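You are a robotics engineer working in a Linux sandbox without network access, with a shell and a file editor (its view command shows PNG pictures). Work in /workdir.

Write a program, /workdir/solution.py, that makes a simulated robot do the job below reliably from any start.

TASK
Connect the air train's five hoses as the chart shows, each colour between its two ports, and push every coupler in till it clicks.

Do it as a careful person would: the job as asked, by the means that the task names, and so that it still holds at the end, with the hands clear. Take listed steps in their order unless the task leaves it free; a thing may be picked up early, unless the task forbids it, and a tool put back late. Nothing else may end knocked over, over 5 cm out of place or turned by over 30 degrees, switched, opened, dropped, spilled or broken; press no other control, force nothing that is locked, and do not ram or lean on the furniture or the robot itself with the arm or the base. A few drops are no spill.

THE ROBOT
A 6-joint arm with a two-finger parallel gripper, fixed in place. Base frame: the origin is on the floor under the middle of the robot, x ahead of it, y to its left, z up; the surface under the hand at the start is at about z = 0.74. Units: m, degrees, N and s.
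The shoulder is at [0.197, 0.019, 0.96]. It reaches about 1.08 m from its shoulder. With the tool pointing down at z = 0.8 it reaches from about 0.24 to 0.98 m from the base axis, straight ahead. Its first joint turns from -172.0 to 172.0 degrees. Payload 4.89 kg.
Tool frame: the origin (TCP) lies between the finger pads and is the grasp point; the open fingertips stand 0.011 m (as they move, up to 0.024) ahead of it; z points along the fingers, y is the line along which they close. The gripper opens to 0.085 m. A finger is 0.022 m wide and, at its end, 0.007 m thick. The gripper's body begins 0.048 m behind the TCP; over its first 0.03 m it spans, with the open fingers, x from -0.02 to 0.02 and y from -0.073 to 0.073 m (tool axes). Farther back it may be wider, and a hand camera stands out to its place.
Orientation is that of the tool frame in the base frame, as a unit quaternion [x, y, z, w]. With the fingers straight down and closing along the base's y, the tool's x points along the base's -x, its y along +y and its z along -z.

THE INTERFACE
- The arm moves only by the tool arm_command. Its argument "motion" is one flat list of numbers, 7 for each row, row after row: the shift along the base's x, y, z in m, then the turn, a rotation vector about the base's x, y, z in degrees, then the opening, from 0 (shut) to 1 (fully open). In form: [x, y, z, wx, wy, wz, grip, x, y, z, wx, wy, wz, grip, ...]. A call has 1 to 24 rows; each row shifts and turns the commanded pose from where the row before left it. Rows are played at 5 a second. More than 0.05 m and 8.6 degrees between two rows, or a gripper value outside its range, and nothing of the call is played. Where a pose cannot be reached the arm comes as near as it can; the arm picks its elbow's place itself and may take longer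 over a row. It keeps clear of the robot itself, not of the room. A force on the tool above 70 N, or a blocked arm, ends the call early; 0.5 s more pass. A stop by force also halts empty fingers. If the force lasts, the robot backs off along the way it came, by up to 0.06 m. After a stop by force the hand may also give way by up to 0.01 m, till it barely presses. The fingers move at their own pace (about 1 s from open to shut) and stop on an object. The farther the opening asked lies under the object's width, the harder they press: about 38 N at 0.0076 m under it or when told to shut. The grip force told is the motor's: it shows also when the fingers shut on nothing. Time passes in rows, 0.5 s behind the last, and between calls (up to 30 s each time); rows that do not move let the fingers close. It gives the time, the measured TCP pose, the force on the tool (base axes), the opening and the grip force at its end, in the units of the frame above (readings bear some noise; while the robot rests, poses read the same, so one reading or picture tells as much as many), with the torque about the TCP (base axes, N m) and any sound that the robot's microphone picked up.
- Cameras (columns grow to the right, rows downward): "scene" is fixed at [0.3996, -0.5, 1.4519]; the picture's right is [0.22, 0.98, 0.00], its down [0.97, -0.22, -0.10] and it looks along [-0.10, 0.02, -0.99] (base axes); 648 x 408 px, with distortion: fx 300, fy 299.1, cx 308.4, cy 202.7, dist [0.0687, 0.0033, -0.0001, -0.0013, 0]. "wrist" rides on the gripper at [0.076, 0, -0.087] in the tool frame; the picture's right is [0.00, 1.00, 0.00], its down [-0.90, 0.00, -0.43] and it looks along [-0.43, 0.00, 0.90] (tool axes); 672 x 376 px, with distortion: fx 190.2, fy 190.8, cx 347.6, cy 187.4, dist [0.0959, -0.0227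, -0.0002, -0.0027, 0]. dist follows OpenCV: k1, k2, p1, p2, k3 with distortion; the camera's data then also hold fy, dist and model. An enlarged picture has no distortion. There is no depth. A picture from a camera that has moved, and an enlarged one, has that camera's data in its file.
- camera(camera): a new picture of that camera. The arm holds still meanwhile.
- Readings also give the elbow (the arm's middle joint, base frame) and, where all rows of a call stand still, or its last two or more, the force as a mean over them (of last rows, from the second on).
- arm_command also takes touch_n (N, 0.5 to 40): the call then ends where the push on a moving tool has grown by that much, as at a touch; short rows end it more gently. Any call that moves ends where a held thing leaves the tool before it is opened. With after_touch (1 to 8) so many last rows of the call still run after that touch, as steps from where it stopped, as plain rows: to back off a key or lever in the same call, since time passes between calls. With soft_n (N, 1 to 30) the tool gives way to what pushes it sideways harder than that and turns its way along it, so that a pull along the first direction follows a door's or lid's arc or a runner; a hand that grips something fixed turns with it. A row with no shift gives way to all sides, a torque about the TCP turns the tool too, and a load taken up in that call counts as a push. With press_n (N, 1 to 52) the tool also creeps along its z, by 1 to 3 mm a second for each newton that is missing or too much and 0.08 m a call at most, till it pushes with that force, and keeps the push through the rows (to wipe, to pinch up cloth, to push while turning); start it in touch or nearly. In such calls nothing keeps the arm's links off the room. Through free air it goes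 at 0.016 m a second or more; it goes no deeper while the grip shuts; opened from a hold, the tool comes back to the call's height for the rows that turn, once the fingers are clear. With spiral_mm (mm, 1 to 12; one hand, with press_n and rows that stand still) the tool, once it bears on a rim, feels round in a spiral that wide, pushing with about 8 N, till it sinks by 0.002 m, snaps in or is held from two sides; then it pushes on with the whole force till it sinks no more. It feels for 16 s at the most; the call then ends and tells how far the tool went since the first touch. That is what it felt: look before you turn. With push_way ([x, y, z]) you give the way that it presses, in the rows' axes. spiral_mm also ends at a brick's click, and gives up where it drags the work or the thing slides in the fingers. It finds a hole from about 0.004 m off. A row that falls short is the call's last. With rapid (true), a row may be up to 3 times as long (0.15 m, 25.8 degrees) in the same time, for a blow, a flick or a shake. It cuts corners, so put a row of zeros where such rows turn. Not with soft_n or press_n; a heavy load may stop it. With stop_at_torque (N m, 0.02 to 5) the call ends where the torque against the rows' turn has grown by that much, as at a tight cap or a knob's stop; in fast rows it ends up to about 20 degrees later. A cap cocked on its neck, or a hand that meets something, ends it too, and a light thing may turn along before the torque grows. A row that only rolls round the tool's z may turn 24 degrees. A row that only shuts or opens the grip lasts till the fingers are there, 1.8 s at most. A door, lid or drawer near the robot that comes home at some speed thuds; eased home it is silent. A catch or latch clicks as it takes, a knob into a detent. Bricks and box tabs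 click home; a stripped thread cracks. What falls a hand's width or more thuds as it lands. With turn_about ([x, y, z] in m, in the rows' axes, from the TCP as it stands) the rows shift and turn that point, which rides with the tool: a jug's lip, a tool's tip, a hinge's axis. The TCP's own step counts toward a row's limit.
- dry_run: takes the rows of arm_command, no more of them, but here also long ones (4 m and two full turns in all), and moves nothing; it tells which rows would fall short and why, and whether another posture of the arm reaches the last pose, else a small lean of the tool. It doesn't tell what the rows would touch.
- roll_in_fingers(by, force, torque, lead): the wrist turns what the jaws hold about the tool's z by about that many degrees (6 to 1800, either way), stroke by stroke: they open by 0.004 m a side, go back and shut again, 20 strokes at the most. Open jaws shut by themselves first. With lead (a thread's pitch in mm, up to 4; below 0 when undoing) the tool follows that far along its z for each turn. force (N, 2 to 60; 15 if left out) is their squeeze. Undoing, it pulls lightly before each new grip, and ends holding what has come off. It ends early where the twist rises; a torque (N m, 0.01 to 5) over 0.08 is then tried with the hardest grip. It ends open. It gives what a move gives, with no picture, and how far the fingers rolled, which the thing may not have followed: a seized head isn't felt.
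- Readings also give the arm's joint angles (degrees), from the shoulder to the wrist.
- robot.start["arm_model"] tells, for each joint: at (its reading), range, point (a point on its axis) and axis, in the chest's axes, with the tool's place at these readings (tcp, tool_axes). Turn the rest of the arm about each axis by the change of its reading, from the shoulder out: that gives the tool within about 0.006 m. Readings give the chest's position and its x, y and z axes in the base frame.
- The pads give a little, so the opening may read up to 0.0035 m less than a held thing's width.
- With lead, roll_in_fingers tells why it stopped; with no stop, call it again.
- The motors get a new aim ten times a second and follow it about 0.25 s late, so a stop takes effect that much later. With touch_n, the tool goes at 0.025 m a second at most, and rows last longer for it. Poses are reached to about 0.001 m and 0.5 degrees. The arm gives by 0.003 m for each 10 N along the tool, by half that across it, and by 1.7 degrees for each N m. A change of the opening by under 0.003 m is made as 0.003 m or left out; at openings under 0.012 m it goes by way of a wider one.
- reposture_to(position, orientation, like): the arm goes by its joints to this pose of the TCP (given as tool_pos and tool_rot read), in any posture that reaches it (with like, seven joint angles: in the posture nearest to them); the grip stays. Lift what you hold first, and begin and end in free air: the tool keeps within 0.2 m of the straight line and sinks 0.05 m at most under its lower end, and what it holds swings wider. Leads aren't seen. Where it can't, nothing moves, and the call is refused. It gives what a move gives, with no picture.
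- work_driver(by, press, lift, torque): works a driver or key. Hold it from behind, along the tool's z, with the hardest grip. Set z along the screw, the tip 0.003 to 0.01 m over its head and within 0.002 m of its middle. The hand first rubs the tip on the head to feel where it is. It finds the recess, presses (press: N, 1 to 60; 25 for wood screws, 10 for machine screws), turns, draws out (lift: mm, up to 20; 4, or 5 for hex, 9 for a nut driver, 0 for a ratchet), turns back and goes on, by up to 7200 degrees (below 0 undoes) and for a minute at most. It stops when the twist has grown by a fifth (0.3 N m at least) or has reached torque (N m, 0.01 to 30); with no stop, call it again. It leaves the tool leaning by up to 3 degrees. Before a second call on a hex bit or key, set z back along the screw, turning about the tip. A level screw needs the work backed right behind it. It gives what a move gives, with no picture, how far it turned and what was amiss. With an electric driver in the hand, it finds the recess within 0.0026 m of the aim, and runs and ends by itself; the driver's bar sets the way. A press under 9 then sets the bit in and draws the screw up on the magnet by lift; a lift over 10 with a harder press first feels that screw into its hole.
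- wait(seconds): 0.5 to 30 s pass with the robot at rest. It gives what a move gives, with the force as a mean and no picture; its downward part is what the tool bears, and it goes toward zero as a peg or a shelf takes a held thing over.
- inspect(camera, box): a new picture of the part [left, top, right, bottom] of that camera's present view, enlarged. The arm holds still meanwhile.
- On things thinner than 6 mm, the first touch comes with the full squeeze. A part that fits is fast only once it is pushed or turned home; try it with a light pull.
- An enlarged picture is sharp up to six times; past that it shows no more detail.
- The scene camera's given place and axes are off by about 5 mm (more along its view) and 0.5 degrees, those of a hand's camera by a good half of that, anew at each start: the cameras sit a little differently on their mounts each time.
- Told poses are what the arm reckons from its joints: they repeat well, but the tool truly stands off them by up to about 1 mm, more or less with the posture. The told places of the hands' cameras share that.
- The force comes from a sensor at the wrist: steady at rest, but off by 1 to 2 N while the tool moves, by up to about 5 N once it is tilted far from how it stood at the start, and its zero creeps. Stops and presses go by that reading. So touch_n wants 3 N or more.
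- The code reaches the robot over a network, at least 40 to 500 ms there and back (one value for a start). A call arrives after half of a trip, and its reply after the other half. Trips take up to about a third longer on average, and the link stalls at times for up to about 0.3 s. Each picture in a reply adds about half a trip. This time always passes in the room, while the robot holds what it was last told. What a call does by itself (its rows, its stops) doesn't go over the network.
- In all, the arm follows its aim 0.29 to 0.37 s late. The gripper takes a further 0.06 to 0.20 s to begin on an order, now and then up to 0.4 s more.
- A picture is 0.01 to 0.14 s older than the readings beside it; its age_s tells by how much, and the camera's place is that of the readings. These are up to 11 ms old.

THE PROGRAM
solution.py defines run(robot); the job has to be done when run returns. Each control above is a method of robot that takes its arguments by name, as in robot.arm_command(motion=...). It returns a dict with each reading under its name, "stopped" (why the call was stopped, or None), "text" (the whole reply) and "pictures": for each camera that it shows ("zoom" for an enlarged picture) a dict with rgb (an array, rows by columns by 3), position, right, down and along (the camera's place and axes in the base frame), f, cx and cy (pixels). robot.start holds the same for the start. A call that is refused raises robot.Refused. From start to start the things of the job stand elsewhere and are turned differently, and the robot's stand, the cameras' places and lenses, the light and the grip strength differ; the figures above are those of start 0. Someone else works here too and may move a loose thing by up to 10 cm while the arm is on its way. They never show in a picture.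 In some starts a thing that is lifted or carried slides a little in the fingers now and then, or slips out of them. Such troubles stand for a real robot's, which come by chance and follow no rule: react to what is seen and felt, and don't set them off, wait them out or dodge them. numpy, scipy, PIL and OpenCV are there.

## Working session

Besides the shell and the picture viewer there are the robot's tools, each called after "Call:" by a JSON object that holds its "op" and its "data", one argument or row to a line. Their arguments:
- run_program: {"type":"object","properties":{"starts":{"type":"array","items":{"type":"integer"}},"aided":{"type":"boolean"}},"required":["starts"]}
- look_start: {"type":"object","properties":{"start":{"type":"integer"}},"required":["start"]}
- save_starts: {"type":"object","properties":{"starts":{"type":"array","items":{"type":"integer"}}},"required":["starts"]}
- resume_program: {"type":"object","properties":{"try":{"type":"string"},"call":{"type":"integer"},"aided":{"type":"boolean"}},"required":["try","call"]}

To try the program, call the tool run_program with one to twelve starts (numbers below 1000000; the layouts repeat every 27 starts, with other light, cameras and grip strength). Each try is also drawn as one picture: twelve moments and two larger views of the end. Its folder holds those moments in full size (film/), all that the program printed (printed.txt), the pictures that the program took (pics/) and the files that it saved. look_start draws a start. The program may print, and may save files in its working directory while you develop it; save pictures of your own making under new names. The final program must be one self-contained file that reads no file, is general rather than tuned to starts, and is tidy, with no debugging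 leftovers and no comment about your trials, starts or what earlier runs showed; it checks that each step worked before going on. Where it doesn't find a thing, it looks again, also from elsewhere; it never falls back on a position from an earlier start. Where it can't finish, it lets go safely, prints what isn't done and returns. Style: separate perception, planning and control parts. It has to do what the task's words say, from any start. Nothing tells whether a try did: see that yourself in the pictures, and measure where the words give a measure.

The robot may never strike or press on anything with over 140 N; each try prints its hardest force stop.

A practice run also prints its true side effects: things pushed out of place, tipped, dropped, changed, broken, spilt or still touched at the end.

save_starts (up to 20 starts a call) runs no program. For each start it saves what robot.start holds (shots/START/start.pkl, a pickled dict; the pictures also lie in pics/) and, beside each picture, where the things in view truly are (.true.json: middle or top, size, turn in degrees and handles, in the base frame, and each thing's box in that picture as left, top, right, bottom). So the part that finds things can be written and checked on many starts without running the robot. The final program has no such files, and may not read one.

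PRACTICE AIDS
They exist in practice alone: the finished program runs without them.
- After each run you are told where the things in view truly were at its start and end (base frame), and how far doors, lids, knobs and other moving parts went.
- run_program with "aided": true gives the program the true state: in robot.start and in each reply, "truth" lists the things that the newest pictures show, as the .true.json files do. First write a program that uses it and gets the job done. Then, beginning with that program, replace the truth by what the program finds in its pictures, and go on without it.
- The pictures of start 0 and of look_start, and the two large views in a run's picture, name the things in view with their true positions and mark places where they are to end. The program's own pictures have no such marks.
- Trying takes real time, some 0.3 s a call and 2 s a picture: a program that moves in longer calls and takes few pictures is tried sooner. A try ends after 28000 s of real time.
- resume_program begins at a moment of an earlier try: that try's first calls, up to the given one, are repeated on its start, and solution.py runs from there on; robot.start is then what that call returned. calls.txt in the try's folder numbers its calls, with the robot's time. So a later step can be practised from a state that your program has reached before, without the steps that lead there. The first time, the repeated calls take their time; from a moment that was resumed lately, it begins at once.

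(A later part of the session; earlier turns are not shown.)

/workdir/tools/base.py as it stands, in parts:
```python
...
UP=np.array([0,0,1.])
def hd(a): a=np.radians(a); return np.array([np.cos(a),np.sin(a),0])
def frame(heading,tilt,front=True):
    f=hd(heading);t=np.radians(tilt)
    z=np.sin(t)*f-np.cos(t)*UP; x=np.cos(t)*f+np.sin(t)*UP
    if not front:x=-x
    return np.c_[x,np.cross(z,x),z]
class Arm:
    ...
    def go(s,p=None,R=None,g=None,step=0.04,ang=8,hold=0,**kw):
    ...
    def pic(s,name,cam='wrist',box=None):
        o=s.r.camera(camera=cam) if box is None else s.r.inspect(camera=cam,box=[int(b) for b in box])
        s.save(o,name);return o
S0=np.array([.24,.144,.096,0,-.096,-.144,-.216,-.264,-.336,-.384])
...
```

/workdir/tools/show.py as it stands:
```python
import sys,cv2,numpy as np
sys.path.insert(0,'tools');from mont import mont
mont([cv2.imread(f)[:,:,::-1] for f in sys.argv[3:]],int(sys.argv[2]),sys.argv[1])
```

View /workdir/runs/006_start0/film.png

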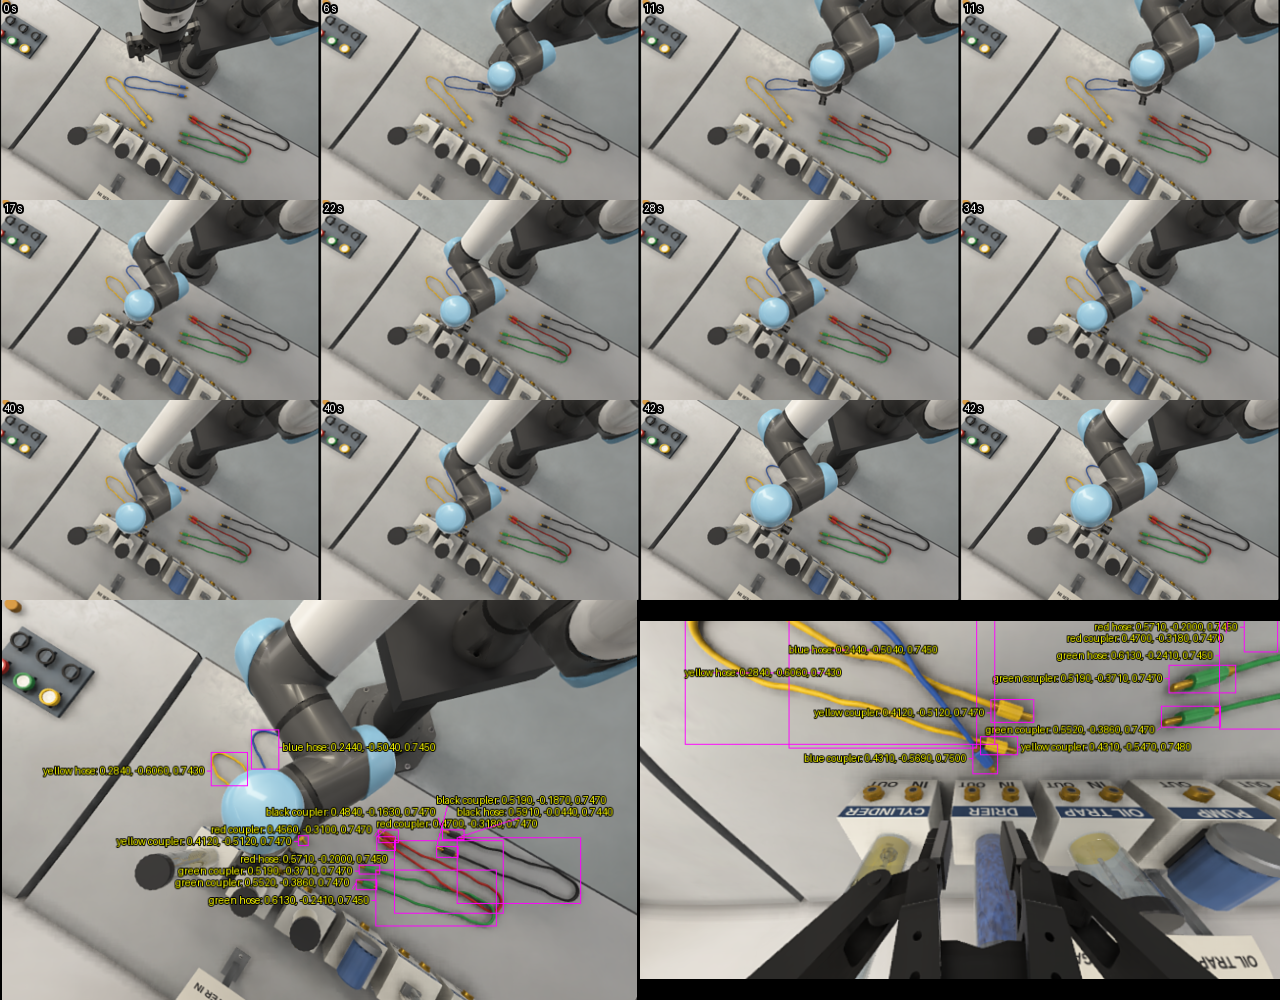

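```bash
cd /workdir; cat tools/base.py > solution.py; cat >> solution.py <<'E'
def run(robot):
    print(robot.start.keys())
    r=robot.wait(seconds=0.5);robot.start.update(r)
    a=Arm(robot);a.g=0
    h=-45.03;f=hd(h);l=hd(h+90);c=np.array([0.626,-0.4096,0.7823])
    T=12;t=np.radians(T)
    low=0.0235*np.cos(t)+0.011*np.sin(t)
    d=(low+0.001-0.0075)/np.cos(t)
    R=frame(h,T,False);P=c+(S0[7]-0.002)*l
    def at(s):return P+(s-0.027)*f-d*R[:,2]
    a.go(at(-0.002),R);a.pic('g',box=[264,200,432,294])
    for s in np.arange(0,0.028,0.002):
        st=a.go(at(s),hold=2);print('##',round(s,4),round((np.array(st['tool_pos'])-at(0))@f,4),np.array(st['contact_force'])@f,[k for k in st['text'].split('\n') if 'sound' in k or 'click' in k])
        if np.array(st['contact_force'])@f<-25:break
    a.pic('h',box=[264,200,432,294]);print(a.st['text'])
    s0=(np.array(st['tool_pos'])-at(0))@f
    for s in s0-np.arange(0,0.008,0.002):
        st=a.go(at(s),hold=2);print('##',round(s,4),round((np.array(st['tool_pos'])-at(0))@f,4),np.array(st['contact_force'])@f,[k for k in st['text'].split('\n') if 'sound' in k or 'click' in k])
    a.go(at(s0))
    a.go(g=0.4);a.pic('h2',box=[264,200,432,294]);a.go(a.p-0.03*f+[0,0,0.1]);a.pic('i',box=[180,80,516,268]);
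E
```

```text
(no output)
```

Call:
{"op": "resume_program", "data": {
  "try": "runs/006_start0",
  "call": 15
}}

```text
start 0: the program ran to its end; ended at 49 s after 26 calls; force stops 0; side effects: none; picture: runs/007_start0/film.png
truly, at the start (base frame, m): red hose middle [0.571, -0.2, 0.745]; red coupler middle [0.456, -0.31, 0.747], turned -43.0 degrees; red coupler middle [0.47, -0.318, 0.747], turned -44.0 degrees; blue hose middle [0.256, -0.474, 0.744]; blue coupler middle [0.301, -0.321, 0.747], turned -24.0 degrees; blue coupler middle [0.339, -0.338, 0.747], turned 156.0 degrees; green hose middle [0.613, -0.241, 0.745]; green coupler middle [0.519, -0.371, 0.747], turned -29.0 degrees; green coupler middle [0.552, -0.386, 0.747], turned -31.0 degrees; yellow hose middle [0.283, -0.606, 0.744]; yellow coupler middle [0.412, -0.512, 0.747], turned -63.0 degrees; yellow coupler middle [0.432, -0.549, 0.747], turned 120.0 degrees; black hose middle [0.591, -0.044, 0.744]; black coupler middle [0.484, -0.163, 0.747], turned 146.0 degrees; black coupler middle [0.519, -0.187, 0.747], turned -35.0 degrees
truly, at the end (base frame, m): red hose middle [0.571, -0.2, 0.745]; red coupler middle [0.456, -0.31, 0.747], turned -43.0 degrees; red coupler middle [0.47, -0.318, 0.747], turned -44.0 degrees; blue hose middle [0.256, -0.5, 0.751]; blue coupler middle [0.429, -0.59, 0.782], turned 65.0 degrees; green hose middle [0.613, -0.241, 0.745]; green coupler middle [0.519, -0.371, 0.747], turned -29.0 degrees; green coupler middle [0.552, -0.386, 0.747], turned -31.0 degrees; yellow hose middle [0.283, -0.606, 0.744]; yellow coupler middle [0.412, -0.512, 0.747], turned 132.0 degrees; yellow coupler middle [0.432, -0.549, 0.747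], turned 120.0 degrees; black hose middle [0.591, -0.044, 0.744]; black coupler middle [0.484, -0.163, 0.747], turned 146.0 degrees; black coupler middle [0.519, -0.187, 0.747], turned -35.0 degrees
237 []
go [ 0.43   -0.5898  0.8011] err [-3.9  2.3  1.2] [ 0.4  0.4 -0. ] None F [-9.5, 10.1, 2.1] [0.05, 0.1, -0.01] gap 0.0148 38.2 [-71.0, 37.2, 0.0, 97.9, 145.2, 85.1, -25.5] []
## 0.02 0.0156 -13.85951315559121 []
go [ 0.4315 -0.5912  0.8011] err [-5.3  3.6  1.2] [ 0.7  0.8 -0.1] None F [-15.7, 15.9, 5.0] [0.19, 0.14, 0.01] gap 0.0148 37.9 [-70.9, 37.3, 0.0, 97.5, 144.7, 85.2, -25.4] []
## 0.022 0.0157 -22.3446452705946 []
go [ 0.4329 -0.5926  0.8011] err [-6.5  4.8  1. ] [1.  0.8 0. ] None F [-17.9, 19.0, 6.0] [0.23, 0.19, 0.05] gap 0.0148 37.9 [-70.9, 37.3, 0.0, 97.3, 144.2, 85.3, -25.5] []
## 0.024 0.016 -26.0926439133665 []
time: 38.6
tool_pos: [0.4264, -0.5878, 0.8021]
tool_rot: [0.381, 0.92, -0.035, 0.087]
contact_force: [-17.9, 19.0, 6.0]
mean force: [-17.91, 18.68, 6.04]
moment: [0.23, 0.19, 0.05]
finger_gap: 0.0148
finger_force: 37.9
joint angles: [-70.9, 37.3, 0.0, 97.3, 144.2, 85.3, -25.5]
elbow: [0.1509, -0.241, 1.298]
joints allow a turn about the tool's z of: [200.0, -150.0]
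chest position: [-0.0004, 0.0005, 0.96]
chest axes: [[1.0, 0.0, 0.0005], [0.0, 1.0, -0.0005], [-0.0005, 0.0005, 1.0]]
go [ 0.4272 -0.587   0.8011] err [-1.  -0.5  0.6] [ 0.1  0.3 -0. ] None F [-2.9, 1.6, 0.0] [0.0, 0.04, 0.01] gap 0.0148 37.4 [-71.0, 37.1, 0.0, 98.2, 145.8, 85.0, -25.5] []
## 0.016 0.0156 -3.181498766864153 []
go [ 0.4258 -0.5856  0.8011] err [ 0.3 -1.7  0.5] [-0.1  0.1 -0. ] None F [1.3, -3.1, -1.2] [-0.03, -0.05, 0.02] gap 0.0148 37.9 [-71.1, 37.0, 0.0, 98.5, 146.4, 84.8, -25.6] []
## 0.014 0.0154 3.1119358431449458 []
go [ 0.4244 -0.5842  0.8011] err [ 1.4 -2.6  0.3] [-0.3 -0.2  0.1] None F [5.2, -6.6, -2.5] [-0.11, -0.1, 0.0] gap 0.0148 37.8 [-71.2, 36.9, 0.0, 98.9, 147.0, 84.6, -25.7] []
## 0.012 0.0149 8.344377210562088 []
go [ 0.423  -0.5827  0.8011] err [ 1.5 -3.   0.3] [-0.3 -0.2  0.1] None F [4.5, -7.3, -2.2] [-0.05, -0.16, 0.01] gap 0.0148 37.5 [-71.2, 36.8, 0.0, 99.2, 147.1, 84.7, -25.7] []
## 0.01 0.0132 8.344895546881189 []
go [ 0.4272 -0.587   0.8011] err [-2.4  1.1  0.7] [ 0.3  0.4 -0.1] None F [-7.8, 5.1, 1.9] [0.11, 0.06, -0.01] gap 0.0148 37.9 [-71.0, 36.9, 0.0, 98.4, 145.8, 85.1, -25.5] []
go [ 0.4272 -0.587   0.8011] err [-2.5  1.1  0.7] [ 0.3  0.4 -0.1] None F [-0.3, -0.3, 0.1] [0.06, -0.05, 0.02] gap 0.0344 0.0 [-71.0, 36.9, 0.0, 98.5, 145.8, 85.1, -25.5] []
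go [ 0.406  -0.5658  0.9011] err [-0.  -0.6  0.3] [ 0.2 -0.1 -0.1] None F [0.0, 0.1, -0.5] [-0.01, 0.0, 0.0] gap 0.0344 0.1 [-72.3, 25.2, 0.0, 99.8, 135.6, 84.4, -26.7] []
```

```bash
cd /workdir; D=$(ls -d runs/*|tail -1); grep '##' $D/printed.txt; python3 tools/show.py view/a.png 2 $(ls $D/pics/*.png | tail -n 4)
```

```text
## 0.0 -0.0001 -0.35322012592380375 []
## 0.002 0.0016 -0.1413472888059902 []
## 0.004 0.003 -3.0397071897846475 []
## 0.006 0.0054 -3.6050222969630226 []
## 0.008 0.0062 -6.292323889325311 []
## 0.01 0.009 -4.101218768695706 []
## 0.012 0.0096 -7.565708305354183 []
## 0.014 0.0108 -11.73782286258964 []
## 0.016 0.0115 -14.778048388693389 []
## 0.018 0.0151 -9.686954310082237 []
## 0.02 0.0156 -13.85951315559121 []
## 0.022 0.0157 -22.3446452705946 []
## 0.024 0.016 -26.0926439133665 []
## 0.016 0.0156 -3.181498766864153 []
## 0.014 0.0154 3.1119358431449458 []
## 0.012 0.0149 8.344377210562088 []
## 0.01 0.0132 8.344895546881189 []
```

View /workdir/view/a.png

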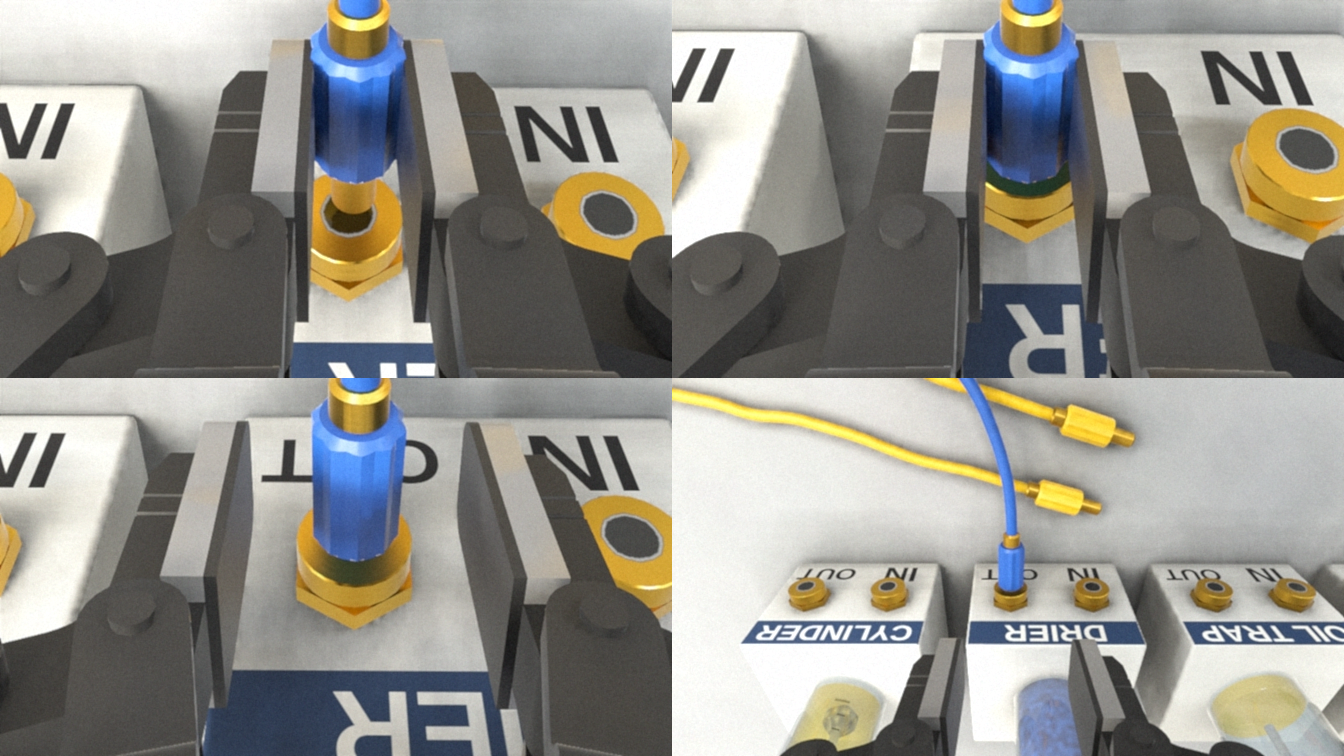

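```bash
cd /workdir; cat tools/base.py > solution.py; cat >> solution.py <<'E'
STD={'stopped', 'text', 'time', 'tool_pos', 'tool_rot', 'contact_force','mean force', 'moment', 'finger_gap', 'finger_force', 'joint angles', 'elbow', "joints allow a turn about the tool's z of", 'chest position', 'chest axes', 'truth', 'pictures'}
def run(robot):
    r=robot.wait(seconds=0.5);robot.start.update(r)
    a=Arm(robot);a.g=0
    h=-45.03;f=hd(h);l=hd(h+90);c=np.array([0.626,-0.4096,0.7823])
    T=12;t=np.radians(T)
    low=0.0235*np.cos(t)+0.011*np.sin(t)
    d=(low+0.001-0.0075)/np.cos(t)
    R=frame(h,T,False);P=c+(S0[7]-0.0027)*l+[0,0,0.0005]
    def at(s):return P+(s-0.027)*f-d*R[:,2]
    def rep(s,st): print('##',round(s,4),round((np.array(st['tool_pos'])-at(0))@f,4),(np.array(st['contact_force'])@np.c_[f,l,UP]).round(1),{k:v for k,v in st.items() if k not in STD},[k for k in st['text'].split('\n') if k.split(':')[0] not in STD])
    a.go(at(-0.002),R)
    for s in [0.004,0.01,0.013,0.015,0.016,0.017,0.018,0.02,0.022,0.024,0.016]:
        st=a.go(at(s),hold=2,step=0.002);rep(s,st)
    for i in range(3):
        st=robot.inspect(camera='wrist',box=[264,200,432,294]) if i==0 else st
    print('##',[t for t in st['truth'] if t['name']=='blue coupler'])
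    for s in [0.014,0.013,0.012,0.011,0.010,0.008,0.005]:
        st=a.go(at(s),hold=2);rep(s,st)
    st=a.go(at(0.024),step=0.003);rep(0.024,st)
    st=a.go(at(0.016));rep(0.016,st)
    a.go(g=0.4);st=a.pic('h2',box=[264,200,432,294])
    print('##',[t for t in st['truth'] if t['name']=='blue coupler'])
E
```

```text
(no output)
```

Call:
{"op": "resume_program", "data": {
  "try": "runs/006_start0",
  "call": 15,
  "aided": true
}}

```text
start 0: the program ran to its end; ended at 53 s after 25 calls; force stops 0; side effects: none; picture: runs/008_start0/film.png
truly, at the start (base frame, m): red hose middle [0.571, -0.2, 0.745]; red coupler middle [0.456, -0.31, 0.747], turned -43.0 degrees; red coupler middle [0.47, -0.318, 0.747], turned -44.0 degrees; blue hose middle [0.256, -0.474, 0.744]; blue coupler middle [0.301, -0.321, 0.747], turned -24.0 degrees; blue coupler middle [0.339, -0.338, 0.747], turned 156.0 degrees; green hose middle [0.613, -0.241, 0.745]; green coupler middle [0.519, -0.371, 0.747], turned -29.0 degrees; green coupler middle [0.552, -0.386, 0.747], turned -31.0 degrees; yellow hose middle [0.283, -0.606, 0.744]; yellow coupler middle [0.412, -0.512, 0.747], turned -63.0 degrees; yellow coupler middle [0.432, -0.549, 0.747], turned 120.0 degrees; black hose middle [0.591, -0.044, 0.744]; black coupler middle [0.484, -0.163, 0.747], turned 146.0 degrees; black coupler middle [0.519, -0.187, 0.747], turned -35.0 degrees
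truly, at the end (base frame, m): red hose middle [0.571, -0.2, 0.745]; red coupler middle [0.456, -0.31, 0.747], turned -43.0 degrees; red coupler middle [0.47, -0.318, 0.747], turned -44.0 degrees; blue hose middle [0.257, -0.5, 0.751]; blue coupler middle [0.312, -0.319, 0.748], turned 145.0 degrees; blue coupler middle [0.431, -0.592, 0.782], turned 71.0 degrees; green hose middle [0.613, -0.241, 0.745]; green coupler middle [0.519, -0.371, 0.747], turned -29.0 degrees; green coupler middle [0.552, -0.386, 0.747], turned -31.0 degrees; yellow hose middle [0.283, -0.606, 0.744]; yellow coupler middle [0.412, -0.512, 0.747], turned 132.0 degrees; yellow coupler middle [0.432, -0.549, 0.747], turned 120.0 degrees; black hose middle [0.591, -0.044, 0.744]; black coupler middle [0.484, -0.163, 0.747], turned 146.0 degrees; black coupler middle [0.519, -0.187, 0.747], turned -35.0 degrees
# 0.016 0.0156 [-3.2 -0.6 -0.9] {} []
## [{'name': 'blue coupler', 'centre': [0.431, -0.592, 0.782], 'size': [0.015, 0.015, 0.047], 'yaw': 69.0, 'tilt': 91, 'foot_top_z': [0.774, 0.79]}]
go [ 0.4253 -0.5861  0.8016] err [ 0.8 -1.3  0. ] [-0.1  0.1  0.1] None F [1.6, -3.0, -1.6] [-0.01, -0.06, 0.03] gap 0.0148 37.5 [-71.1, 37.0, 0.0, 98.5, 146.4, 84.8, -25.6] []
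## 0.014 0.0155 [ 3.3 -1.  -1.6] {} []
go [ 0.4246 -0.5854  0.8016] err [ 1.6 -1.9 -0.1] [-0.2 -0.1  0.1] None F [4.3, -4.1, -2.2] [-0.02, -0.08, 0.04] gap 0.0148 37.6 [-71.1, 37.0, 0.0, 98.6, 146.6, 84.6, -25.7] []
## 0.013 0.0155 [ 5.9  0.1 -2.2] {} []
go [ 0.4239 -0.5847  0.8016] err [ 2.  -2.3 -0.1] [-0.3 -0.2  0.1] None F [5.6, -6.4, -2.6] [-0.1, -0.12, 0.04] gap 0.0148 38.1 [-71.2, 36.9, 0.0, 98.8, 146.9, 84.6, -25.7] []
## 0.012 0.0151 [ 8.5 -0.6 -2.6] {} []
go [ 0.4232 -0.5839  0.8016] err [ 2.6 -3.  -0.1] [-0.3 -0.2  0.1] None F [5.7, -6.3, -2.7] [-0.08, -0.09, 0.03] gap 0.0148 37.8 [-71.2, 36.9, 0.0, 98.9, 146.9, 84.6, -25.7] []
## 0.011 0.0149 [ 8.5 -0.4 -2.7] {} []
go [ 0.4225 -0.5832  0.8016] err [ 2.4 -2.8 -0.1] [-0.2 -0.1  0.1] None F [6.4, -5.6, -4.4] [-0.06, -0.09, 0.05] gap 0.0148 38.0 [-71.2, 36.8, 0.0, 99.0, 146.8, 84.6, -25.9] []
## 0.01 0.0137 [ 8.5  0.6 -4.4] {} []
go [ 0.4211 -0.5818  0.8016] err [ 0.9 -1.3 -0.1] [-0.1 -0.  -0. ] None F [0.9, -2.3, -0.5] [-0.02, -0.04, -0.01] gap 0.0148 37.7 [-71.3, 36.5, 0.0, 99.6, 147.0, 84.7, -25.8] []
## 0.008 0.0096 [ 2.3 -1.  -0.5] {} []
go [ 0.4189 -0.5797  0.8016] err [ 0.1 -0.5 -0.1] [ 0.   0.1 -0. ] None F [-0.7, -0.3, 0.2] [0.02, 0.02, 0.01] gap 0.0148 38.2 [-71.5, 36.1, 0.0, 100.2, 147.1, 84.7, -26.0] []
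## 0.005 0.0054 [-0.3 -0.7  0.2] {'heard': 'pop'} ['heard: pop']
go [ 0.4324 -0.5931  0.8016] err [-5.8  5.4  0.5] [1.  0.8 0. ] None F [-18.1, 18.8, 3.9] [0.22, 0.2, 0.08] gap 0.0148 38.2 [-70.9, 37.4, 0.0, 97.2, 144.2, 85.3, -25.5] []
## 0.024 0.0161 [-26.1   0.5   3.9] {'heard': 'snap'} ['heard: snap']
go [ 0.4267 -0.5875  0.8016] err [-0.4  0.1  0.2] [0.2 0.2 0.1] None F [-0.9, 1.1, -1.0] [0.05, 0.05, 0.03] gap 0.0148 37.6 [-71.0, 37.1, 0.0, 98.2, 145.8, 84.9, -25.6] []
## 0.016 0.0156 [-1.4  0.1 -1. ] {} []
go [ 0.4267 -0.5875  0.8016] err [ 0.5 -0.2  0.2] [ 0.1 -0.2  0.1] None F [-0.8, 0.3, 0.2] [-0.02, -0.08, 0.02] gap 0.0344 0.0 [-71.1, 37.1, 0.0, 98.3, 146.3, 84.4, -25.6] []
## [{'name': 'blue coupler', 'centre': [0.431, -0.592, 0.782], 'size': [0.015, 0.015, 0.047], 'yaw': 71.0, 'tilt': 91, 'foot_top_z': [0.774, 0.79]}]
```

```bash
cd /workdir; D=$(ls -d runs/*|tail -1); grep '##' $D/printed.txt
```

```text
## 0.004 0.0039 [-1.2 -0.5  0.2] {} []
## 0.01 0.0092 [-5.3 -0.4  0.2] {} []
## 0.013 0.0103 [-10.5   0.6   0.9] {} []
## 0.015 0.0113 [-14.4   1.5   1.8] {} []
## 0.016 0.0116 [-15.6   2.    1.7] {} []
## 0.017 0.0147 [-9.1  0.7  0.7] {'heard': 'snap'} ['heard: snap']
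## 0.018 0.0156 [-9.3  0.8  0.8] {} []
## 0.02 0.0156 [-15.4   0.3   1.4] {} []
## 0.022 0.0159 [-23.1   2.    3.2] {} []
## 0.024 0.0161 [-26.2   0.4   3.6] {} []
## 0.016 0.0156 [-3.2 -0.6 -0.9] {} []
## [{'name': 'blue coupler', 'centre': [0.431, -0.592, 0.782], 'size': [0.015, 0.015, 0.047], 'yaw': 69.0, 'tilt': 91, 'foot_top_z': [0.774, 0.79]}]
## 0.014 0.0155 [ 3.3 -1.  -1.6] {} []
## 0.013 0.0155 [ 5.9  0.1 -2.2] {} []
## 0.012 0.0151 [ 8.5 -0.6 -2.6] {} []
## 0.011 0.0149 [ 8.5 -0.4 -2.7] {} []
## 0.01 0.0137 [ 8.5  0.6 -4.4] {} []
## 0.008 0.0096 [ 2.3 -1.  -0.5] {} []
## 0.005 0.0054 [-0.3 -0.7  0.2] {'heard': 'pop'} ['heard: pop']
## 0.024 0.0161 [-26.1   0.5   3.9] {'heard': 'snap'} ['heard: snap']
## 0.016 0.0156 [-1.4  0.1 -1. ] {} []
## [{'name': 'blue coupler', 'centre': [0.431, -0.592, 0.782], 'size': [0.015, 0.015, 0.047], 'yaw': 71.0, 'tilt': 91, 'foot_top_z': [0.774, 0.79]}]
```

```bash
cd /workdir; cat tools/base.py > solution.py; cat >> solution.py <<'E'
STD={'stopped', 'text', 'time', 'tool_pos', 'tool_rot', 'contact_force','mean force', 'moment', 'finger_gap', 'finger_force', 'joint angles', 'elbow', "joints allow a turn about the tool's z of", 'chest position', 'chest axes', 'truth', 'pictures'}
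def run(robot):
    r=robot.wait(seconds=0.5);robot.start.update(r)
    a=Arm(robot);a.g=0
    h=-45.03;f=hd(h);l=hd(h+90);c=np.array([0.626,-0.4096,0.7823])
    T=12;t=np.radians(T)
    low=0.0235*np.cos(t)+0.011*np.sin(t)
    d=(low+0.001-0.0075)/np.cos(t)
    R=frame(h,T,False);P=c+(S0[7]-0.0027)*l+[0,0,0.0005]
    def at(s):return P+(s-0.027)*f-d*R[:,2]
    def rep(s,st): print('##',s,st['time'],(1e3*(np.array(st['tool_pos'])-at(0))@np.c_[f,l,UP]).round(1),(np.array(st['contact_force'])@np.c_[f,l,UP]).round(1),st['stopped'],{k:v for k,v in st.items() if k not in STD})
    def sync(st): a.st=st;a.p=np.array(st['tool_pos']);a.R=Rot.from_quat(st['tool_rot']).as_matrix()
    for dl,dz in [(1.2,0),(1.8,0),(0,1.2),(0,1.8),(0,-1.2),(0,-1.8),(2.5,0),(0,3),(-2,-2.5)]:
        o=(dl*l+dz*UP)/1e3
        a.go(at(-0.003)+o,R)
        st=a.go(at(0.007)+o,step=0.002,touch_n=6);rep(('touch',dl,dz),st)
        if abs(dl)+abs(dz)>2.4:
            st=robot.arm_command(motion=[0]*7,press_n=22,spiral_mm=5,push_way=[float(x) for x in f]);rep('spiral',st);sync(st)
            a.pic(f'h{dl}{dz}',box=[264,200,432,294])
        a.go(a.p-0.022*f,R,step=0.004);rep('back',a.st)
E
```

```text
(no output)
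```

Call:
{"op": "resume_program", "data": {
  "try": "runs/006_start0",
  "call": 15
}}

```text
start 0: the program ran to its end; ended at 83 s after 34 calls; force stops 0; side effects: blue hose b is still touched; picture: runs/009_start0/film.png
truly, at the start (base frame, m): red hose middle [0.571, -0.2, 0.745]; red coupler middle [0.456, -0.31, 0.747], turned -43.0 degrees; red coupler middle [0.47, -0.318, 0.747], turned -44.0 degrees; blue hose middle [0.256, -0.474, 0.744]; blue coupler middle [0.301, -0.321, 0.747], turned -24.0 degrees; blue coupler middle [0.339, -0.338, 0.747], turned 156.0 degrees; green hose middle [0.613, -0.241, 0.745]; green coupler middle [0.519, -0.371, 0.747], turned -29.0 degrees; green coupler middle [0.552, -0.386, 0.747], turned -31.0 degrees; yellow hose middle [0.283, -0.606, 0.744]; yellow coupler middle [0.412, -0.512, 0.747], turned -63.0 degrees; yellow coupler middle [0.432, -0.549, 0.747], turned 120.0 degrees; black hose middle [0.591, -0.044, 0.744]; black coupler middle [0.484, -0.163, 0.747], turned 146.0 degrees; black coupler middle [0.519, -0.187, 0.747], turned -35.0 degrees
truly, at the end (base frame, m): red hose middle [0.571, -0.2, 0.745]; red coupler middle [0.456, -0.31, 0.747], turned -43.0 degrees; red coupler middle [0.47, -0.318, 0.747], turned -44.0 degrees; blue hose middle [0.251, -0.487, 0.75]; blue coupler middle [0.32, -0.313, 0.748], turned -36.0 degrees; blue coupler middle [0.416, -0.579, 0.782], turned 100.0 degrees; green hose middle [0.613, -0.241, 0.745]; green coupler middle [0.519, -0.371, 0.747], turned -29.0 degrees; green coupler middle [0.552, -0.386, 0.747], turned -31.0 degrees; yellow hose middle [0.283, -0.606, 0.744]; yellow coupler middle [0.412, -0.512, 0.747],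 turned 132.0 degrees; yellow coupler middle [0.432, -0.549, 0.747], turned 120.0 degrees; black hose middle [0.591, -0.044, 0.744]; black coupler middle [0.484, -0.163, 0.747], turned 146.0 degrees; black coupler middle [0.519, -0.187, 0.747], turned -35.0 degrees
the tool went since the first touch': [0.0104, -0.0113, -0.0011], 'heard': 'snap', 'stopped in row 1': 'it sank and bears again, or is held from two sides; the commanded pose is now the measured one'}
go [ 0.4119 -0.5732  0.803 ] err [-0.3 -0.5  0. ] [ 0.  -0.2  0. ] None F [0.1, -0.1, -0.3] [0.04, -0.04, 0.01] gap 0.0148 37.6 [-72.0, 35.0, 0.0, 102.0, 147.8, 84.4, -26.4] []
## back 71.0 [-4.4 -1.   1.4] [ 0.1  0.  -0.3] None {'heard': 'pop'}
go [ 0.4119 -0.5755  0.7991] err [ 0.3 -0.2 -0.4] [ 0.  -0.2  0. ] None F [-0.1, 0.3, -0.2] [0.0, -0.03, 0.03] gap 0.0148 37.9 [-72.0, 35.7, 0.0, 101.7, 148.1, 84.4, -26.4] []
go [ 0.4189 -0.5825  0.7991] err [-3.9  3.6 -0.4] [ 0.1 -0.1  0. ] stopped in row 5: the force on the tool changed by as much as was asked; the commanded pose now lies on the row's line, as far along as the tool got F [-1.0, 0.3, -0.5] [0.06, 0.01, 0.03] gap 0.0148 37.9 [-71.9, 36.1, 0.0, 100.9, 147.7, 84.5, -26.3] []
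time: 73.7
tool_pos: [0.415, -0.5789, 0.7987]
tool_rot: [0.381, 0.919, -0.039, 0.097]
contact_force: [-1.0, 0.3, -0.5]
moment: [0.06, 0.01, 0.03]
finger_gap: 0.0148
finger_force: 37.9
joint angles: [-71.9, 36.1, 0.0, 100.9, 147.7, 84.5, -26.3]
elbow: [0.1451, -0.236, 1.303]
joints allow a turn about the tool's z of: [200.0, -140.0]
chest position: [-0.0, -0.0, 0.96]
chest axes: [[1.0, 0.0, 0.0], [0.0, 1.0, 0.0], [0.0, 0.0, 1.0]]
stopped in row 5: the force on the tool changed by as much as was asked; the commanded pose now lies on the row's line, as far along as the tool got
## ('touch', -2, -2.5) 73.7 [ 1.6 -2.2 -2.9] [-0.9 -0.5 -0.5] stopped in row 5: the force on the tool changed by as much as was asked; the commanded pose now lies on the row's line, as far along as the tool got {'stopped in row 5': "the force on the tool changed by as much as was asked; the commanded pose now lies on the row's line, as far along as the tool got"}
## spiral 80.6 [17.3 -0.7  1.3] [-2.3  1.3 -0.4] stopped in row 1: it sank and bears again, or is held from two sides; the commanded pose is now the measured one {'the tool went since the first touch': [0.0121, -0.0101, 0.0042], 'heard': 'snap', 'stopped in row 1': 'it sank and bears again, or is held from two sides; the commanded pose is now the measured one'}
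go [ 0.4116 -0.5733  0.8029] err [ 0.1 -0.7 -0.5] [-0.3 -0.3  0.1] None F [0.2, -0.4, -0.1] [0.05, 0.02, 0.04] gap 0.0148 37.8 [-72.0, 35.1, 0.0, 102.3, 148.5, 84.4, -26.6] []
## back 82.8 [-4.2 -1.1  0.8] [ 0.4 -0.1 -0.1] None {'heard': 'pop'}
```

```bash
cd /workdir; D=$(ls -d runs/*|tail -1); grep '##' $D/printed.txt
```

```text
## ('touch', 1.2, 0) 21.9 [ 5.7 -0.4  0.3] [-5.2 -2.1  1.2] None {}
## back 23.9 [-15.    0.2   0.3] [ 0.3 -0.3 -0.2] None {}
## ('touch', 1.8, 0) 26.8 [2.8 0.5 0.3] [-0.1 -1.3  0.1] stopped in row 5: the force on the tool changed by as much as was asked; the commanded pose now lies on the row's line, as far along as the tool got {'stopped in row 5': "the force on the tool changed by as much as was asked; the commanded pose now lies on the row's line, as far along as the tool got"}
## back 28.8 [-18.8   1.1  -0.1] [ 0.  -0.6 -0.5] None {}
## ('touch', 0, 1.2) 31.7 [ 3.4 -0.   0.2] [-0.6 -3.3 -1.4] stopped in row 5: the force on the tool changed by as much as was asked; the commanded pose now lies on the row's line, as far along as the tool got {'stopped in row 5': "the force on the tool changed by as much as was asked; the commanded pose now lies on the row's line, as far along as the tool got"}
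## back 33.7 [-18.7   0.    1. ] [ 0.1 -0.4 -0.4] None {}
## ('touch', 0, 1.8) 36.5 [1.3 0.5 2.9] [-1.4 -0.1  0.2] stopped in row 5: the force on the tool changed by as much as was asked; the commanded pose now lies on the row's line, as far along as the tool got {'stopped in row 5': "the force on the tool changed by as much as was asked; the commanded pose now lies on the row's line, as far along as the tool got"}
## back 38.5 [-20.7   0.7   2.5] [ 0.1 -0.6 -0.1] None {}
## ('touch', 0, -1.2) 41.3 [ 2.  -0.  -1.3] [-0.4 -0.5  0.5] stopped in row 5: the force on the tool changed by as much as was asked; the commanded pose now lies on the row's line, as far along as the tool got {'stopped in row 5': "the force on the tool changed by as much as was asked; the commanded pose now lies on the row's line, as far along as the tool got"}
## back 43.4 [-20.3   0.   -1.6] [ 0.  -0.1 -0.7] None {}
## ('touch', 0, -1.8) 46.2 [ 2.1  0.3 -1.4] [-0.6 -0.4  0.1] stopped in row 5: the force on the tool changed by as much as was asked; the commanded pose now lies on the row's line, as far along as the tool got {'stopped in row 5': "the force on the tool changed by as much as was asked; the commanded pose now lies on the row's line, as far along as the tool got"}
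## back 48.2 [-20.   -0.1  -1.7] [ 0.1  0.  -0.2] None {}
## ('touch', 2.5, 0) 50.9 [ 1.6  1.9 -1. ] [-1.2 -0.2 -0.3] stopped in row 5: the force on the tool changed by as much as was asked; the commanded pose now lies on the row's line, as far along as the tool got {'stopped in row 5': "the force on the tool changed by as much as was asked; the commanded pose now lies on the row's line, as far along as the tool got"}
## spiral 58.2 [17.  -0.7  1.6] [-1.6 -0.  -1.1] stopped in row 1: it sank and bears again, or is held from two sides; the commanded pose is now the measured one {'the tool went since the first touch': [0.0088, -0.0128, 0.0023], 'heard': 'snap', 'stopped in row 1': 'it sank and bears again, or is held from two sides; the commanded pose is now the measured one'}
## back 60.4 [-4.6 -1.   1.1] [ 0.1  0.1 -0.5] None {'heard': 'pop'}
## ('touch', 0, 3) 63.1 [1.7 0.1 2.4] [-0.8 -0.1 -0.8] stopped in row 5: the force on the tool changed by as much as was asked; the commanded pose now lies on the row's line, as far along as the tool got {'stopped in row 5': "the force on the tool changed by as much as was asked; the commanded pose now lies on the row's line, as far along as the tool got"}
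## spiral 68.8 [17.4 -0.5  1.4] [-1.4 -0.  -1. ] stopped in row 1: it sank and bears again, or is held from two sides; the commanded pose is now the measured one {'the tool went since the first touch': [0.0104, -0.0113, -0.0011], 'heard': 'snap', 'stopped in row 1': 'it sank and bears again, or is held from two sides; the commanded pose is now the measured one'}
## back 71.0 [-4.4 -1.   1.4] [ 0.1  0.  -0.3] None {'heard': 'pop'}
## ('touch', -2, -2.5) 73.7 [ 1.6 -2.2 -2.9] [-0.9 -0.5 -0.5] stopped in row 5: the force on the tool changed by as much as was asked; the commanded pose now lies on the row's line, as far along as the tool got {'stopped in row 5': "the force on the tool changed by as much as was asked; the commanded pose now lies on the row's line, as far along as the tool got"}
## spiral 80.6 [17.3 -0.7  1.3] [-2.3  1.3 -0.4] stopped in row 1: it sank and bears again, or is held from two sides; the commanded pose is now the measured one {'the tool went since the first touch': [0.0121, -0.0101, 0.0042], 'heard': 'snap', 'stopped in row 1': 'it sank and bears again, or is held from two sides; the commanded pose is now the measured one'}
## back 82.8 [-4.2 -1.1  0.8] [ 0.4 -0.1 -0.1] None {'heard': 'pop'}
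```

```bash
mkdir -p /workdir/src; cd /workdir; cat > src/00_head.py <<'E'
"""Connect the five hoses of the air train as its chart shows.

The program works from the hand camera alone. It finds the row of ports and
calibrates the camera on it. Then, coupler by coupler, it surveys the bench,
picks a coupler that the fingers can reach (or first draws one clear by its
hose), carries it to its port, pushes it in until it snaps and checks its seat.

Parts: 1 the job and its geometry, 2 perception, 3 planning, 4 control, 5 the job's steps.
"""
from dataclasses import dataclass, replace
from functools import cached_property

import cv2
import numpy as np
from scipy import ndimage
from scipy.optimize import least_squares
from scipy.spatial.transform import Rotation
from scipy.special import expit

# ----------------------------------------------------------------------------
# 1. The job and its geometry (m, degrees, N)
# ----------------------------------------------------------------------------

CHART = {
    "red": ("pump out", "drier in"),
    "blue": ("drier out", "flowmeter in"),
    "green": ("flowmeter out", "cylinder in"),
    "yellow": ("cylinder out", "oil trap in"),
    "black": ("oil trap out", "gas counter in"),
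}
# The train's build: how far each port lies to the left of the middle of the row.
PORTS = {
    "gas counter in": 0.300, "flowmeter in": 0.204, "flowmeter out": 0.156, "pump out": 0.060,
    "oil trap in": -0.036, "oil trap out": -0.084, "drier in": -0.156, "drier out": -0.204,
    "cylinder in": -0.276, "cylinder out": -0.324,
}
BENCH_Z = 0.74
PORT_Z = BENCH_Z + 0.042
PORT_LENGTH = 0.0115
UNIT_TOP = BENCH_Z + 0.082
TRAIN_HALF_LENGTH = 0.348

# A coupler's parts along its axis, from the middle of its sleeve: (from, to, radius).
TAIL = (-0.020, -0.013, 0.005)
SLEEVE = (-0.013, 0.013, 0.0074)
NOSE = (0.013, 0.027, 0.004)
HOSE_RADIUS = 0.0035

FULL_OPENING = 0.085
FINGER_REACH = 0.0235
FINGER_HALF_WIDTH = 0.011
FINGER_THICKNESS = 0.007
CAMERA_IN_TOOL = np.array([0.076, 0.0, -0.087])

UP = np.array([0.0, 0.0, 1.0])


def direction(heading, pitch=0.0):
    """Unit vector for a heading and a pitch (nose up is positive)."""
    h, p = np.radians([heading, pitch])
    return np.array([np.cos(h) * np.cos(p), np.sin(h) * np.cos(p), np.sin(p)])


def heading_of(vector):
    return float(np.degrees(np.arctan2(vector[1], vector[0])))


def wrapped(angle):
    return (angle + 180.0) % 360.0 - 180.0


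def unit(vector):
    return vector / np.linalg.norm(vector, axis=-1, keepdims=True)


def tool_axes(heading, tilt=0.0, roll=0.0):
    """Tool axes as columns: fingers down, tilted towards the heading and rolled
    about it, closing across it, with the camera behind them."""
    ahead = direction(heading)
    z = direction(heading, tilt - 90.0)
    x = -direction(heading, tilt)
    rolled = Rotation.from_rotvec(ahead * roll, degrees=True).as_matrix()
    return rolled @ np.column_stack([x, np.cross(z, x), z])


@dataclass
class Train:
    """The row of units. Its own axes: ahead (into the ports), left and up."""
    middle: np.ndarray
    heading: float
    offsets: np.ndarray

    @property
    def axes(self):
        return np.column_stack([direction(self.heading), direction(self.heading + 90.0), UP])

    def place(self, ahead, left, z):
        return np.append(self.middle, 0.0) + self.axes @ [ahead, left, z]

    def local(self, points):
        return (np.asarray(points) - np.append(self.middle, 0.0)) @ self.axes

    def port(self, name):
        """The middle of the port's mouth."""
        return self.place(0.0, PORTS[name], PORT_Z) + self.axes @ self.offsets[list(PORTS).index(name)]


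@dataclass
class Coupler:
    colour: str
    centre: np.ndarray
    heading: float
    pitch: float = 0.0
    score: float = 0.0

    @property
    def axis(self):
        return direction(self.heading, self.pitch)

    def at(self, along):
        return self.centre + along * self.axis

E
cat > src/10_view.py <<'E'

# ----------------------------------------------------------------------------
# 2. Perception
# ----------------------------------------------------------------------------

class View:
    """An undistorted picture and its camera. `mount` corrects the camera's told
    place (3 shifts) and axes (a rotation vector), both in the camera's axes."""

    def __init__(self, picture, mount=np.zeros(6)):
        self.picture = picture
        told = np.column_stack([picture["right"], picture["down"], picture["along"]])
        self.origin = np.asarray(picture["position"]) + told @ mount[:3]
        self.axes = told @ Rotation.from_rotvec(mount[3:]).as_matrix()
        self.focal = picture["f"]
        self.centre = np.array([picture["cx"], picture["cy"]])
        self.size = np.array(picture["rgb"].shape[1::-1])

    def project(self, points):
        seen = (points - self.origin) @ self.axes
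        return self.centre + self.focal * seen[..., :2] / np.maximum(seen[..., 2:], 1e-3)

    def shows(self, points, margin=2):
        pixels = self.project(points)
        return np.all((pixels >= margin) & (pixels < self.size - margin), axis=-1)

    def rays(self, pixels):
        flat = (pixels - self.centre) / self.focal
        return unit(np.concatenate([flat, np.ones_like(flat[..., :1])], axis=-1) @ self.axes.T)

    def on_level(self, pixels, z):
        rays = self.rays(pixels)
        return self.origin + rays * (z - self.origin[2]) / np.minimum(rays[..., 2:], -1e-3)

    def sample(self, image, points):
        """The image's values at a 2-D array of points in the room."""
        pixels = self.project(points).astype(np.float32)
        return cv2.remap(image, pixels[..., 0], pixels[..., 1], cv2.INTER_LINEAR)

    @cached_property
    def colours(self):
        return colour_maps(self.picture["rgb"])


def colour_maps(rgb):
    """For each paint, how surely every pixel shows it (0 to 1). Brass counts as yellow.
    The grey bench sets the white balance and the brightness."""
    image = cv2.GaussianBlur(rgb.astype(np.float32), (0, 0), 0.7)
    pixels = image[::4, ::4].reshape(-1, 3)
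    top = pixels.max(axis=1)
    plain = (np.ptp(pixels, axis=1) < 0.3 * top) & (top > 0.5 * np.percentile(top, 85))
    grey = np.median(pixels[plain] if plain.any() else pixels, axis=0)
    hue, saturation, value = cv2.split(cv2.cvtColor(image / np.maximum(grey, 1.0), cv2.COLOR_RGB2HSV))
    chroma = saturation * value

    def paint(middle, spread, least):
        return (expit((spread - np.abs(wrapped(hue - middle))) / 2.5)
                * expit((saturation - least) / 0.04) * expit((chroma - 0.10) / 0.02))

    maps = {"red": paint(358, 20, 0.40), "yellow": paint(45, 23, 0.40),
            "green": paint(130, 35, 0.33), "blue": paint(220, 22, 0.36)}
    painted = np.clip(sum(maps.values()), 0.0, 1.0)
    maps["black"] = expit((0.52 - value) / 0.04) * (1.0 - painted)
    return {name: sure.astype(np.float32) for name, sure in maps.items()}


def find_train(view):
    """The pose of the port pattern among the picture's brass spots, or None."""
    count, _, stats, middles = cv2.connectedComponentsWithStats(
        (view.colours["yellow"] > 0.5).astype(np.uint8))
    if count < 2:
        return None
    spots = view.on_level(middles[1:], PORT_Z)
    scale = np.abs((spots - view.origin) @ view.axes[:, 2]) / view.focal
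    area = stats[1:, cv2.CC_STAT_AREA] * scale ** 2
    spots = spots[(area > 6e-5) & (area < 1.2e-3) & (np.linalg.norm(spots[:, :2], axis=1) < 1.3), :2]
    lefts = np.array(list(PORTS.values()))
    best, best_score = None, 6.5
    for i, first in enumerate(spots):
        for second in spots[:i]:
            span = np.linalg.norm(first - second)
            if span < 0.2:
                continue
            left = (first - second) / span
            if first[0] * left[1] - first[1] * left[0] < 0:
                left = -left
            reach = (first - second) @ left
            for k, m in zip(*np.nonzero(np.abs(lefts[:, None] - lefts - reach) < 0.015)):
                middle = (first + second - (lefts[k] + lefts[m]) * left) / 2
                misses = np.linalg.norm(middle + lefts[:, None, None] * left - spots, axis=2).min(axis=1)
                score = np.sum(np.clip(1 - (misses / 0.018) ** 2, 0, 1))
                if score > best_score:
                    ahead = np.array([left[1], -left[0]])
                    best_score = score
                    best = Train(middle - ahead * PORT_LENGTH / 2, heading_of(ahead), np.zeros((len(PORTS), 3)))
    return best


def find_bore(view, train, name, reach):
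    """The pixel of a port's open bore within `reach` of where it is expected, or None."""
    mouth, cell = train.port(name), 0.0004
    if not view.shows(mouth, margin=12):
        return None
    steps = np.arange(-reach - 0.011, reach + 0.011, cell)
    grid = mouth + steps[None, :, None] * train.axes[:, 1] + steps[:, None, None] * UP
    brass = view.sample(view.colours["yellow"], grid)
    radius = np.hypot(*np.mgrid[-25:26, -25:26]) * cell
    ring, bore = (radius > 0.0063) & (radius < 0.0095), radius < 0.004
    fit = cv2.matchTemplate(brass, (ring / ring.sum() - bore / bore.sum()).astype(np.float32), cv2.TM_CCORR)
    row, column = np.unravel_index(fit.argmax(), fit.shape)
    if fit[row, column] < 0.8:
        return None
    window = np.s_[row:row + 51, column:column + 51]
    weight = np.clip(0.9 - brass[window], 0, None) * (radius < 0.0072)
    return view.project(np.tensordot(weight, grid[window], 2) / weight.sum())


def calibrate(pictures, train):
    """Fit the train, each port and the camera's mount to the bores in several pictures.
    Gives (train, mount), or None where too few bores are seen or they don't agree."""
    def unpack(values):
        return Train(values[:2], values[2], values[9:].reshape(-1, 3)), values[3:9]

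    def misfit(values):
        fitted, mount = unpack(values)
        views = [View(picture, mount) for picture in pictures]
        errors = [(views[i].project(fitted.port(name)) - pixel) / views[i].focal / 0.002
                  for i, name, pixel in sightings]
        return np.concatenate(errors + [mount[:3] / 0.003, mount[3:] / 0.005, values[9:] / 0.001])

    views = [View(picture) for picture in pictures]
    sightings = [(i, name, find_bore(view, train, name, 0.016))
                 for i, view in enumerate(views) for name in PORTS]
    sightings = [sighting for sighting in sightings if sighting[2] is not None]
    if len(sightings) < 15 or len({name for _, name, _ in sightings}) < 8:
        return None
    start = np.concatenate([train.middle, [train.heading], np.zeros(6 + 3 * len(PORTS))])
    result = least_squares(misfit, start, loss="soft_l1", f_scale=2.0, x_scale="jac")
    if np.median(np.abs(result.fun[:2 * len(sightings)])) > 1.5:
        return None
    return unpack(result.x)

E
cat > /tmp/t.py <<'E'
import pickle,glob
exec(open('src/00_head.py').read()+open('src/10_view.py').read())
for s in range(27):
    p=pickle.load(open(f'shots/{s}/start.pkl','rb'))['pictures']['wrist']
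    K=np.array([[p['f'],0,p['cx']],[0,p['f'],p['cy']],[0,0,1]])
    p['rgb']=cv2.undistort(p['rgb'],K,p['dist'])
    t=find_train(View(p))
    print(s,t and (t.middle.round(3),round(t.heading,1),(t.middle@t.axes[:2,:2]).round(3)))
E
python3 /tmp/t.py
```

```text
0 (array([ 0.585, -0.453]), -45.5, array([0.733, 0.1  ]))
1 None
2 (array([ 0.578, -0.521]), -45.2, array([0.777, 0.042]))
3 (array([ 0.542, -0.494]), -45.2, array([0.732, 0.037]))
4 (array([ 0.546, -0.494]), -45.3, array([0.735, 0.04 ]))
5 (array([ 0.542, -0.424]), -45.0, array([0.684, 0.083]))
6 (array([ 0.541, -0.564]), -45.0, array([ 0.781, -0.016]))
7 (array([ 0.582, -0.594]), -45.4, array([ 0.832, -0.002]))
8 None
9 (array([ 0.654, -0.528]), -45.4, array([0.835, 0.095]))
10 (array([ 0.615, -0.482]), -44.8, array([0.776, 0.091]))
11 None
12 (array([ 0.58 , -0.464]), -45.5, array([0.738, 0.089]))
13 (array([ 0.658, -0.528]), -45.6, array([0.838, 0.1  ]))
14 (array([ 0.65 , -0.453]), -45.4, array([0.779, 0.145]))
15 (array([ 0.552, -0.421]), -45.4, array([0.687, 0.097]))
16 (array([ 0.474, -0.498]), -45.1, array([ 0.687, -0.015]))
17 (array([ 0.687, -0.562]), -45.1, array([0.883, 0.091]))
18 (array([ 0.623, -0.488]), -45.1, array([0.785, 0.098]))
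19 (array([ 0.438, -0.525]), -45.0, array([ 0.68 , -0.061]))
20 (array([ 0.547, -0.563]), -45.3, array([ 0.785, -0.008]))
21 (array([ 0.579, -0.455]), -44.8, array([0.731, 0.086]))
22 (array([ 0.576, -0.533]), -45.4, array([0.784, 0.035]))
23 None
24 (array([ 0.548, -0.634]), -44.7, array([ 0.836, -0.064]))
25 (array([ 0.578, -0.663]), -45.3, array([ 0.878, -0.056]))
26 None
```

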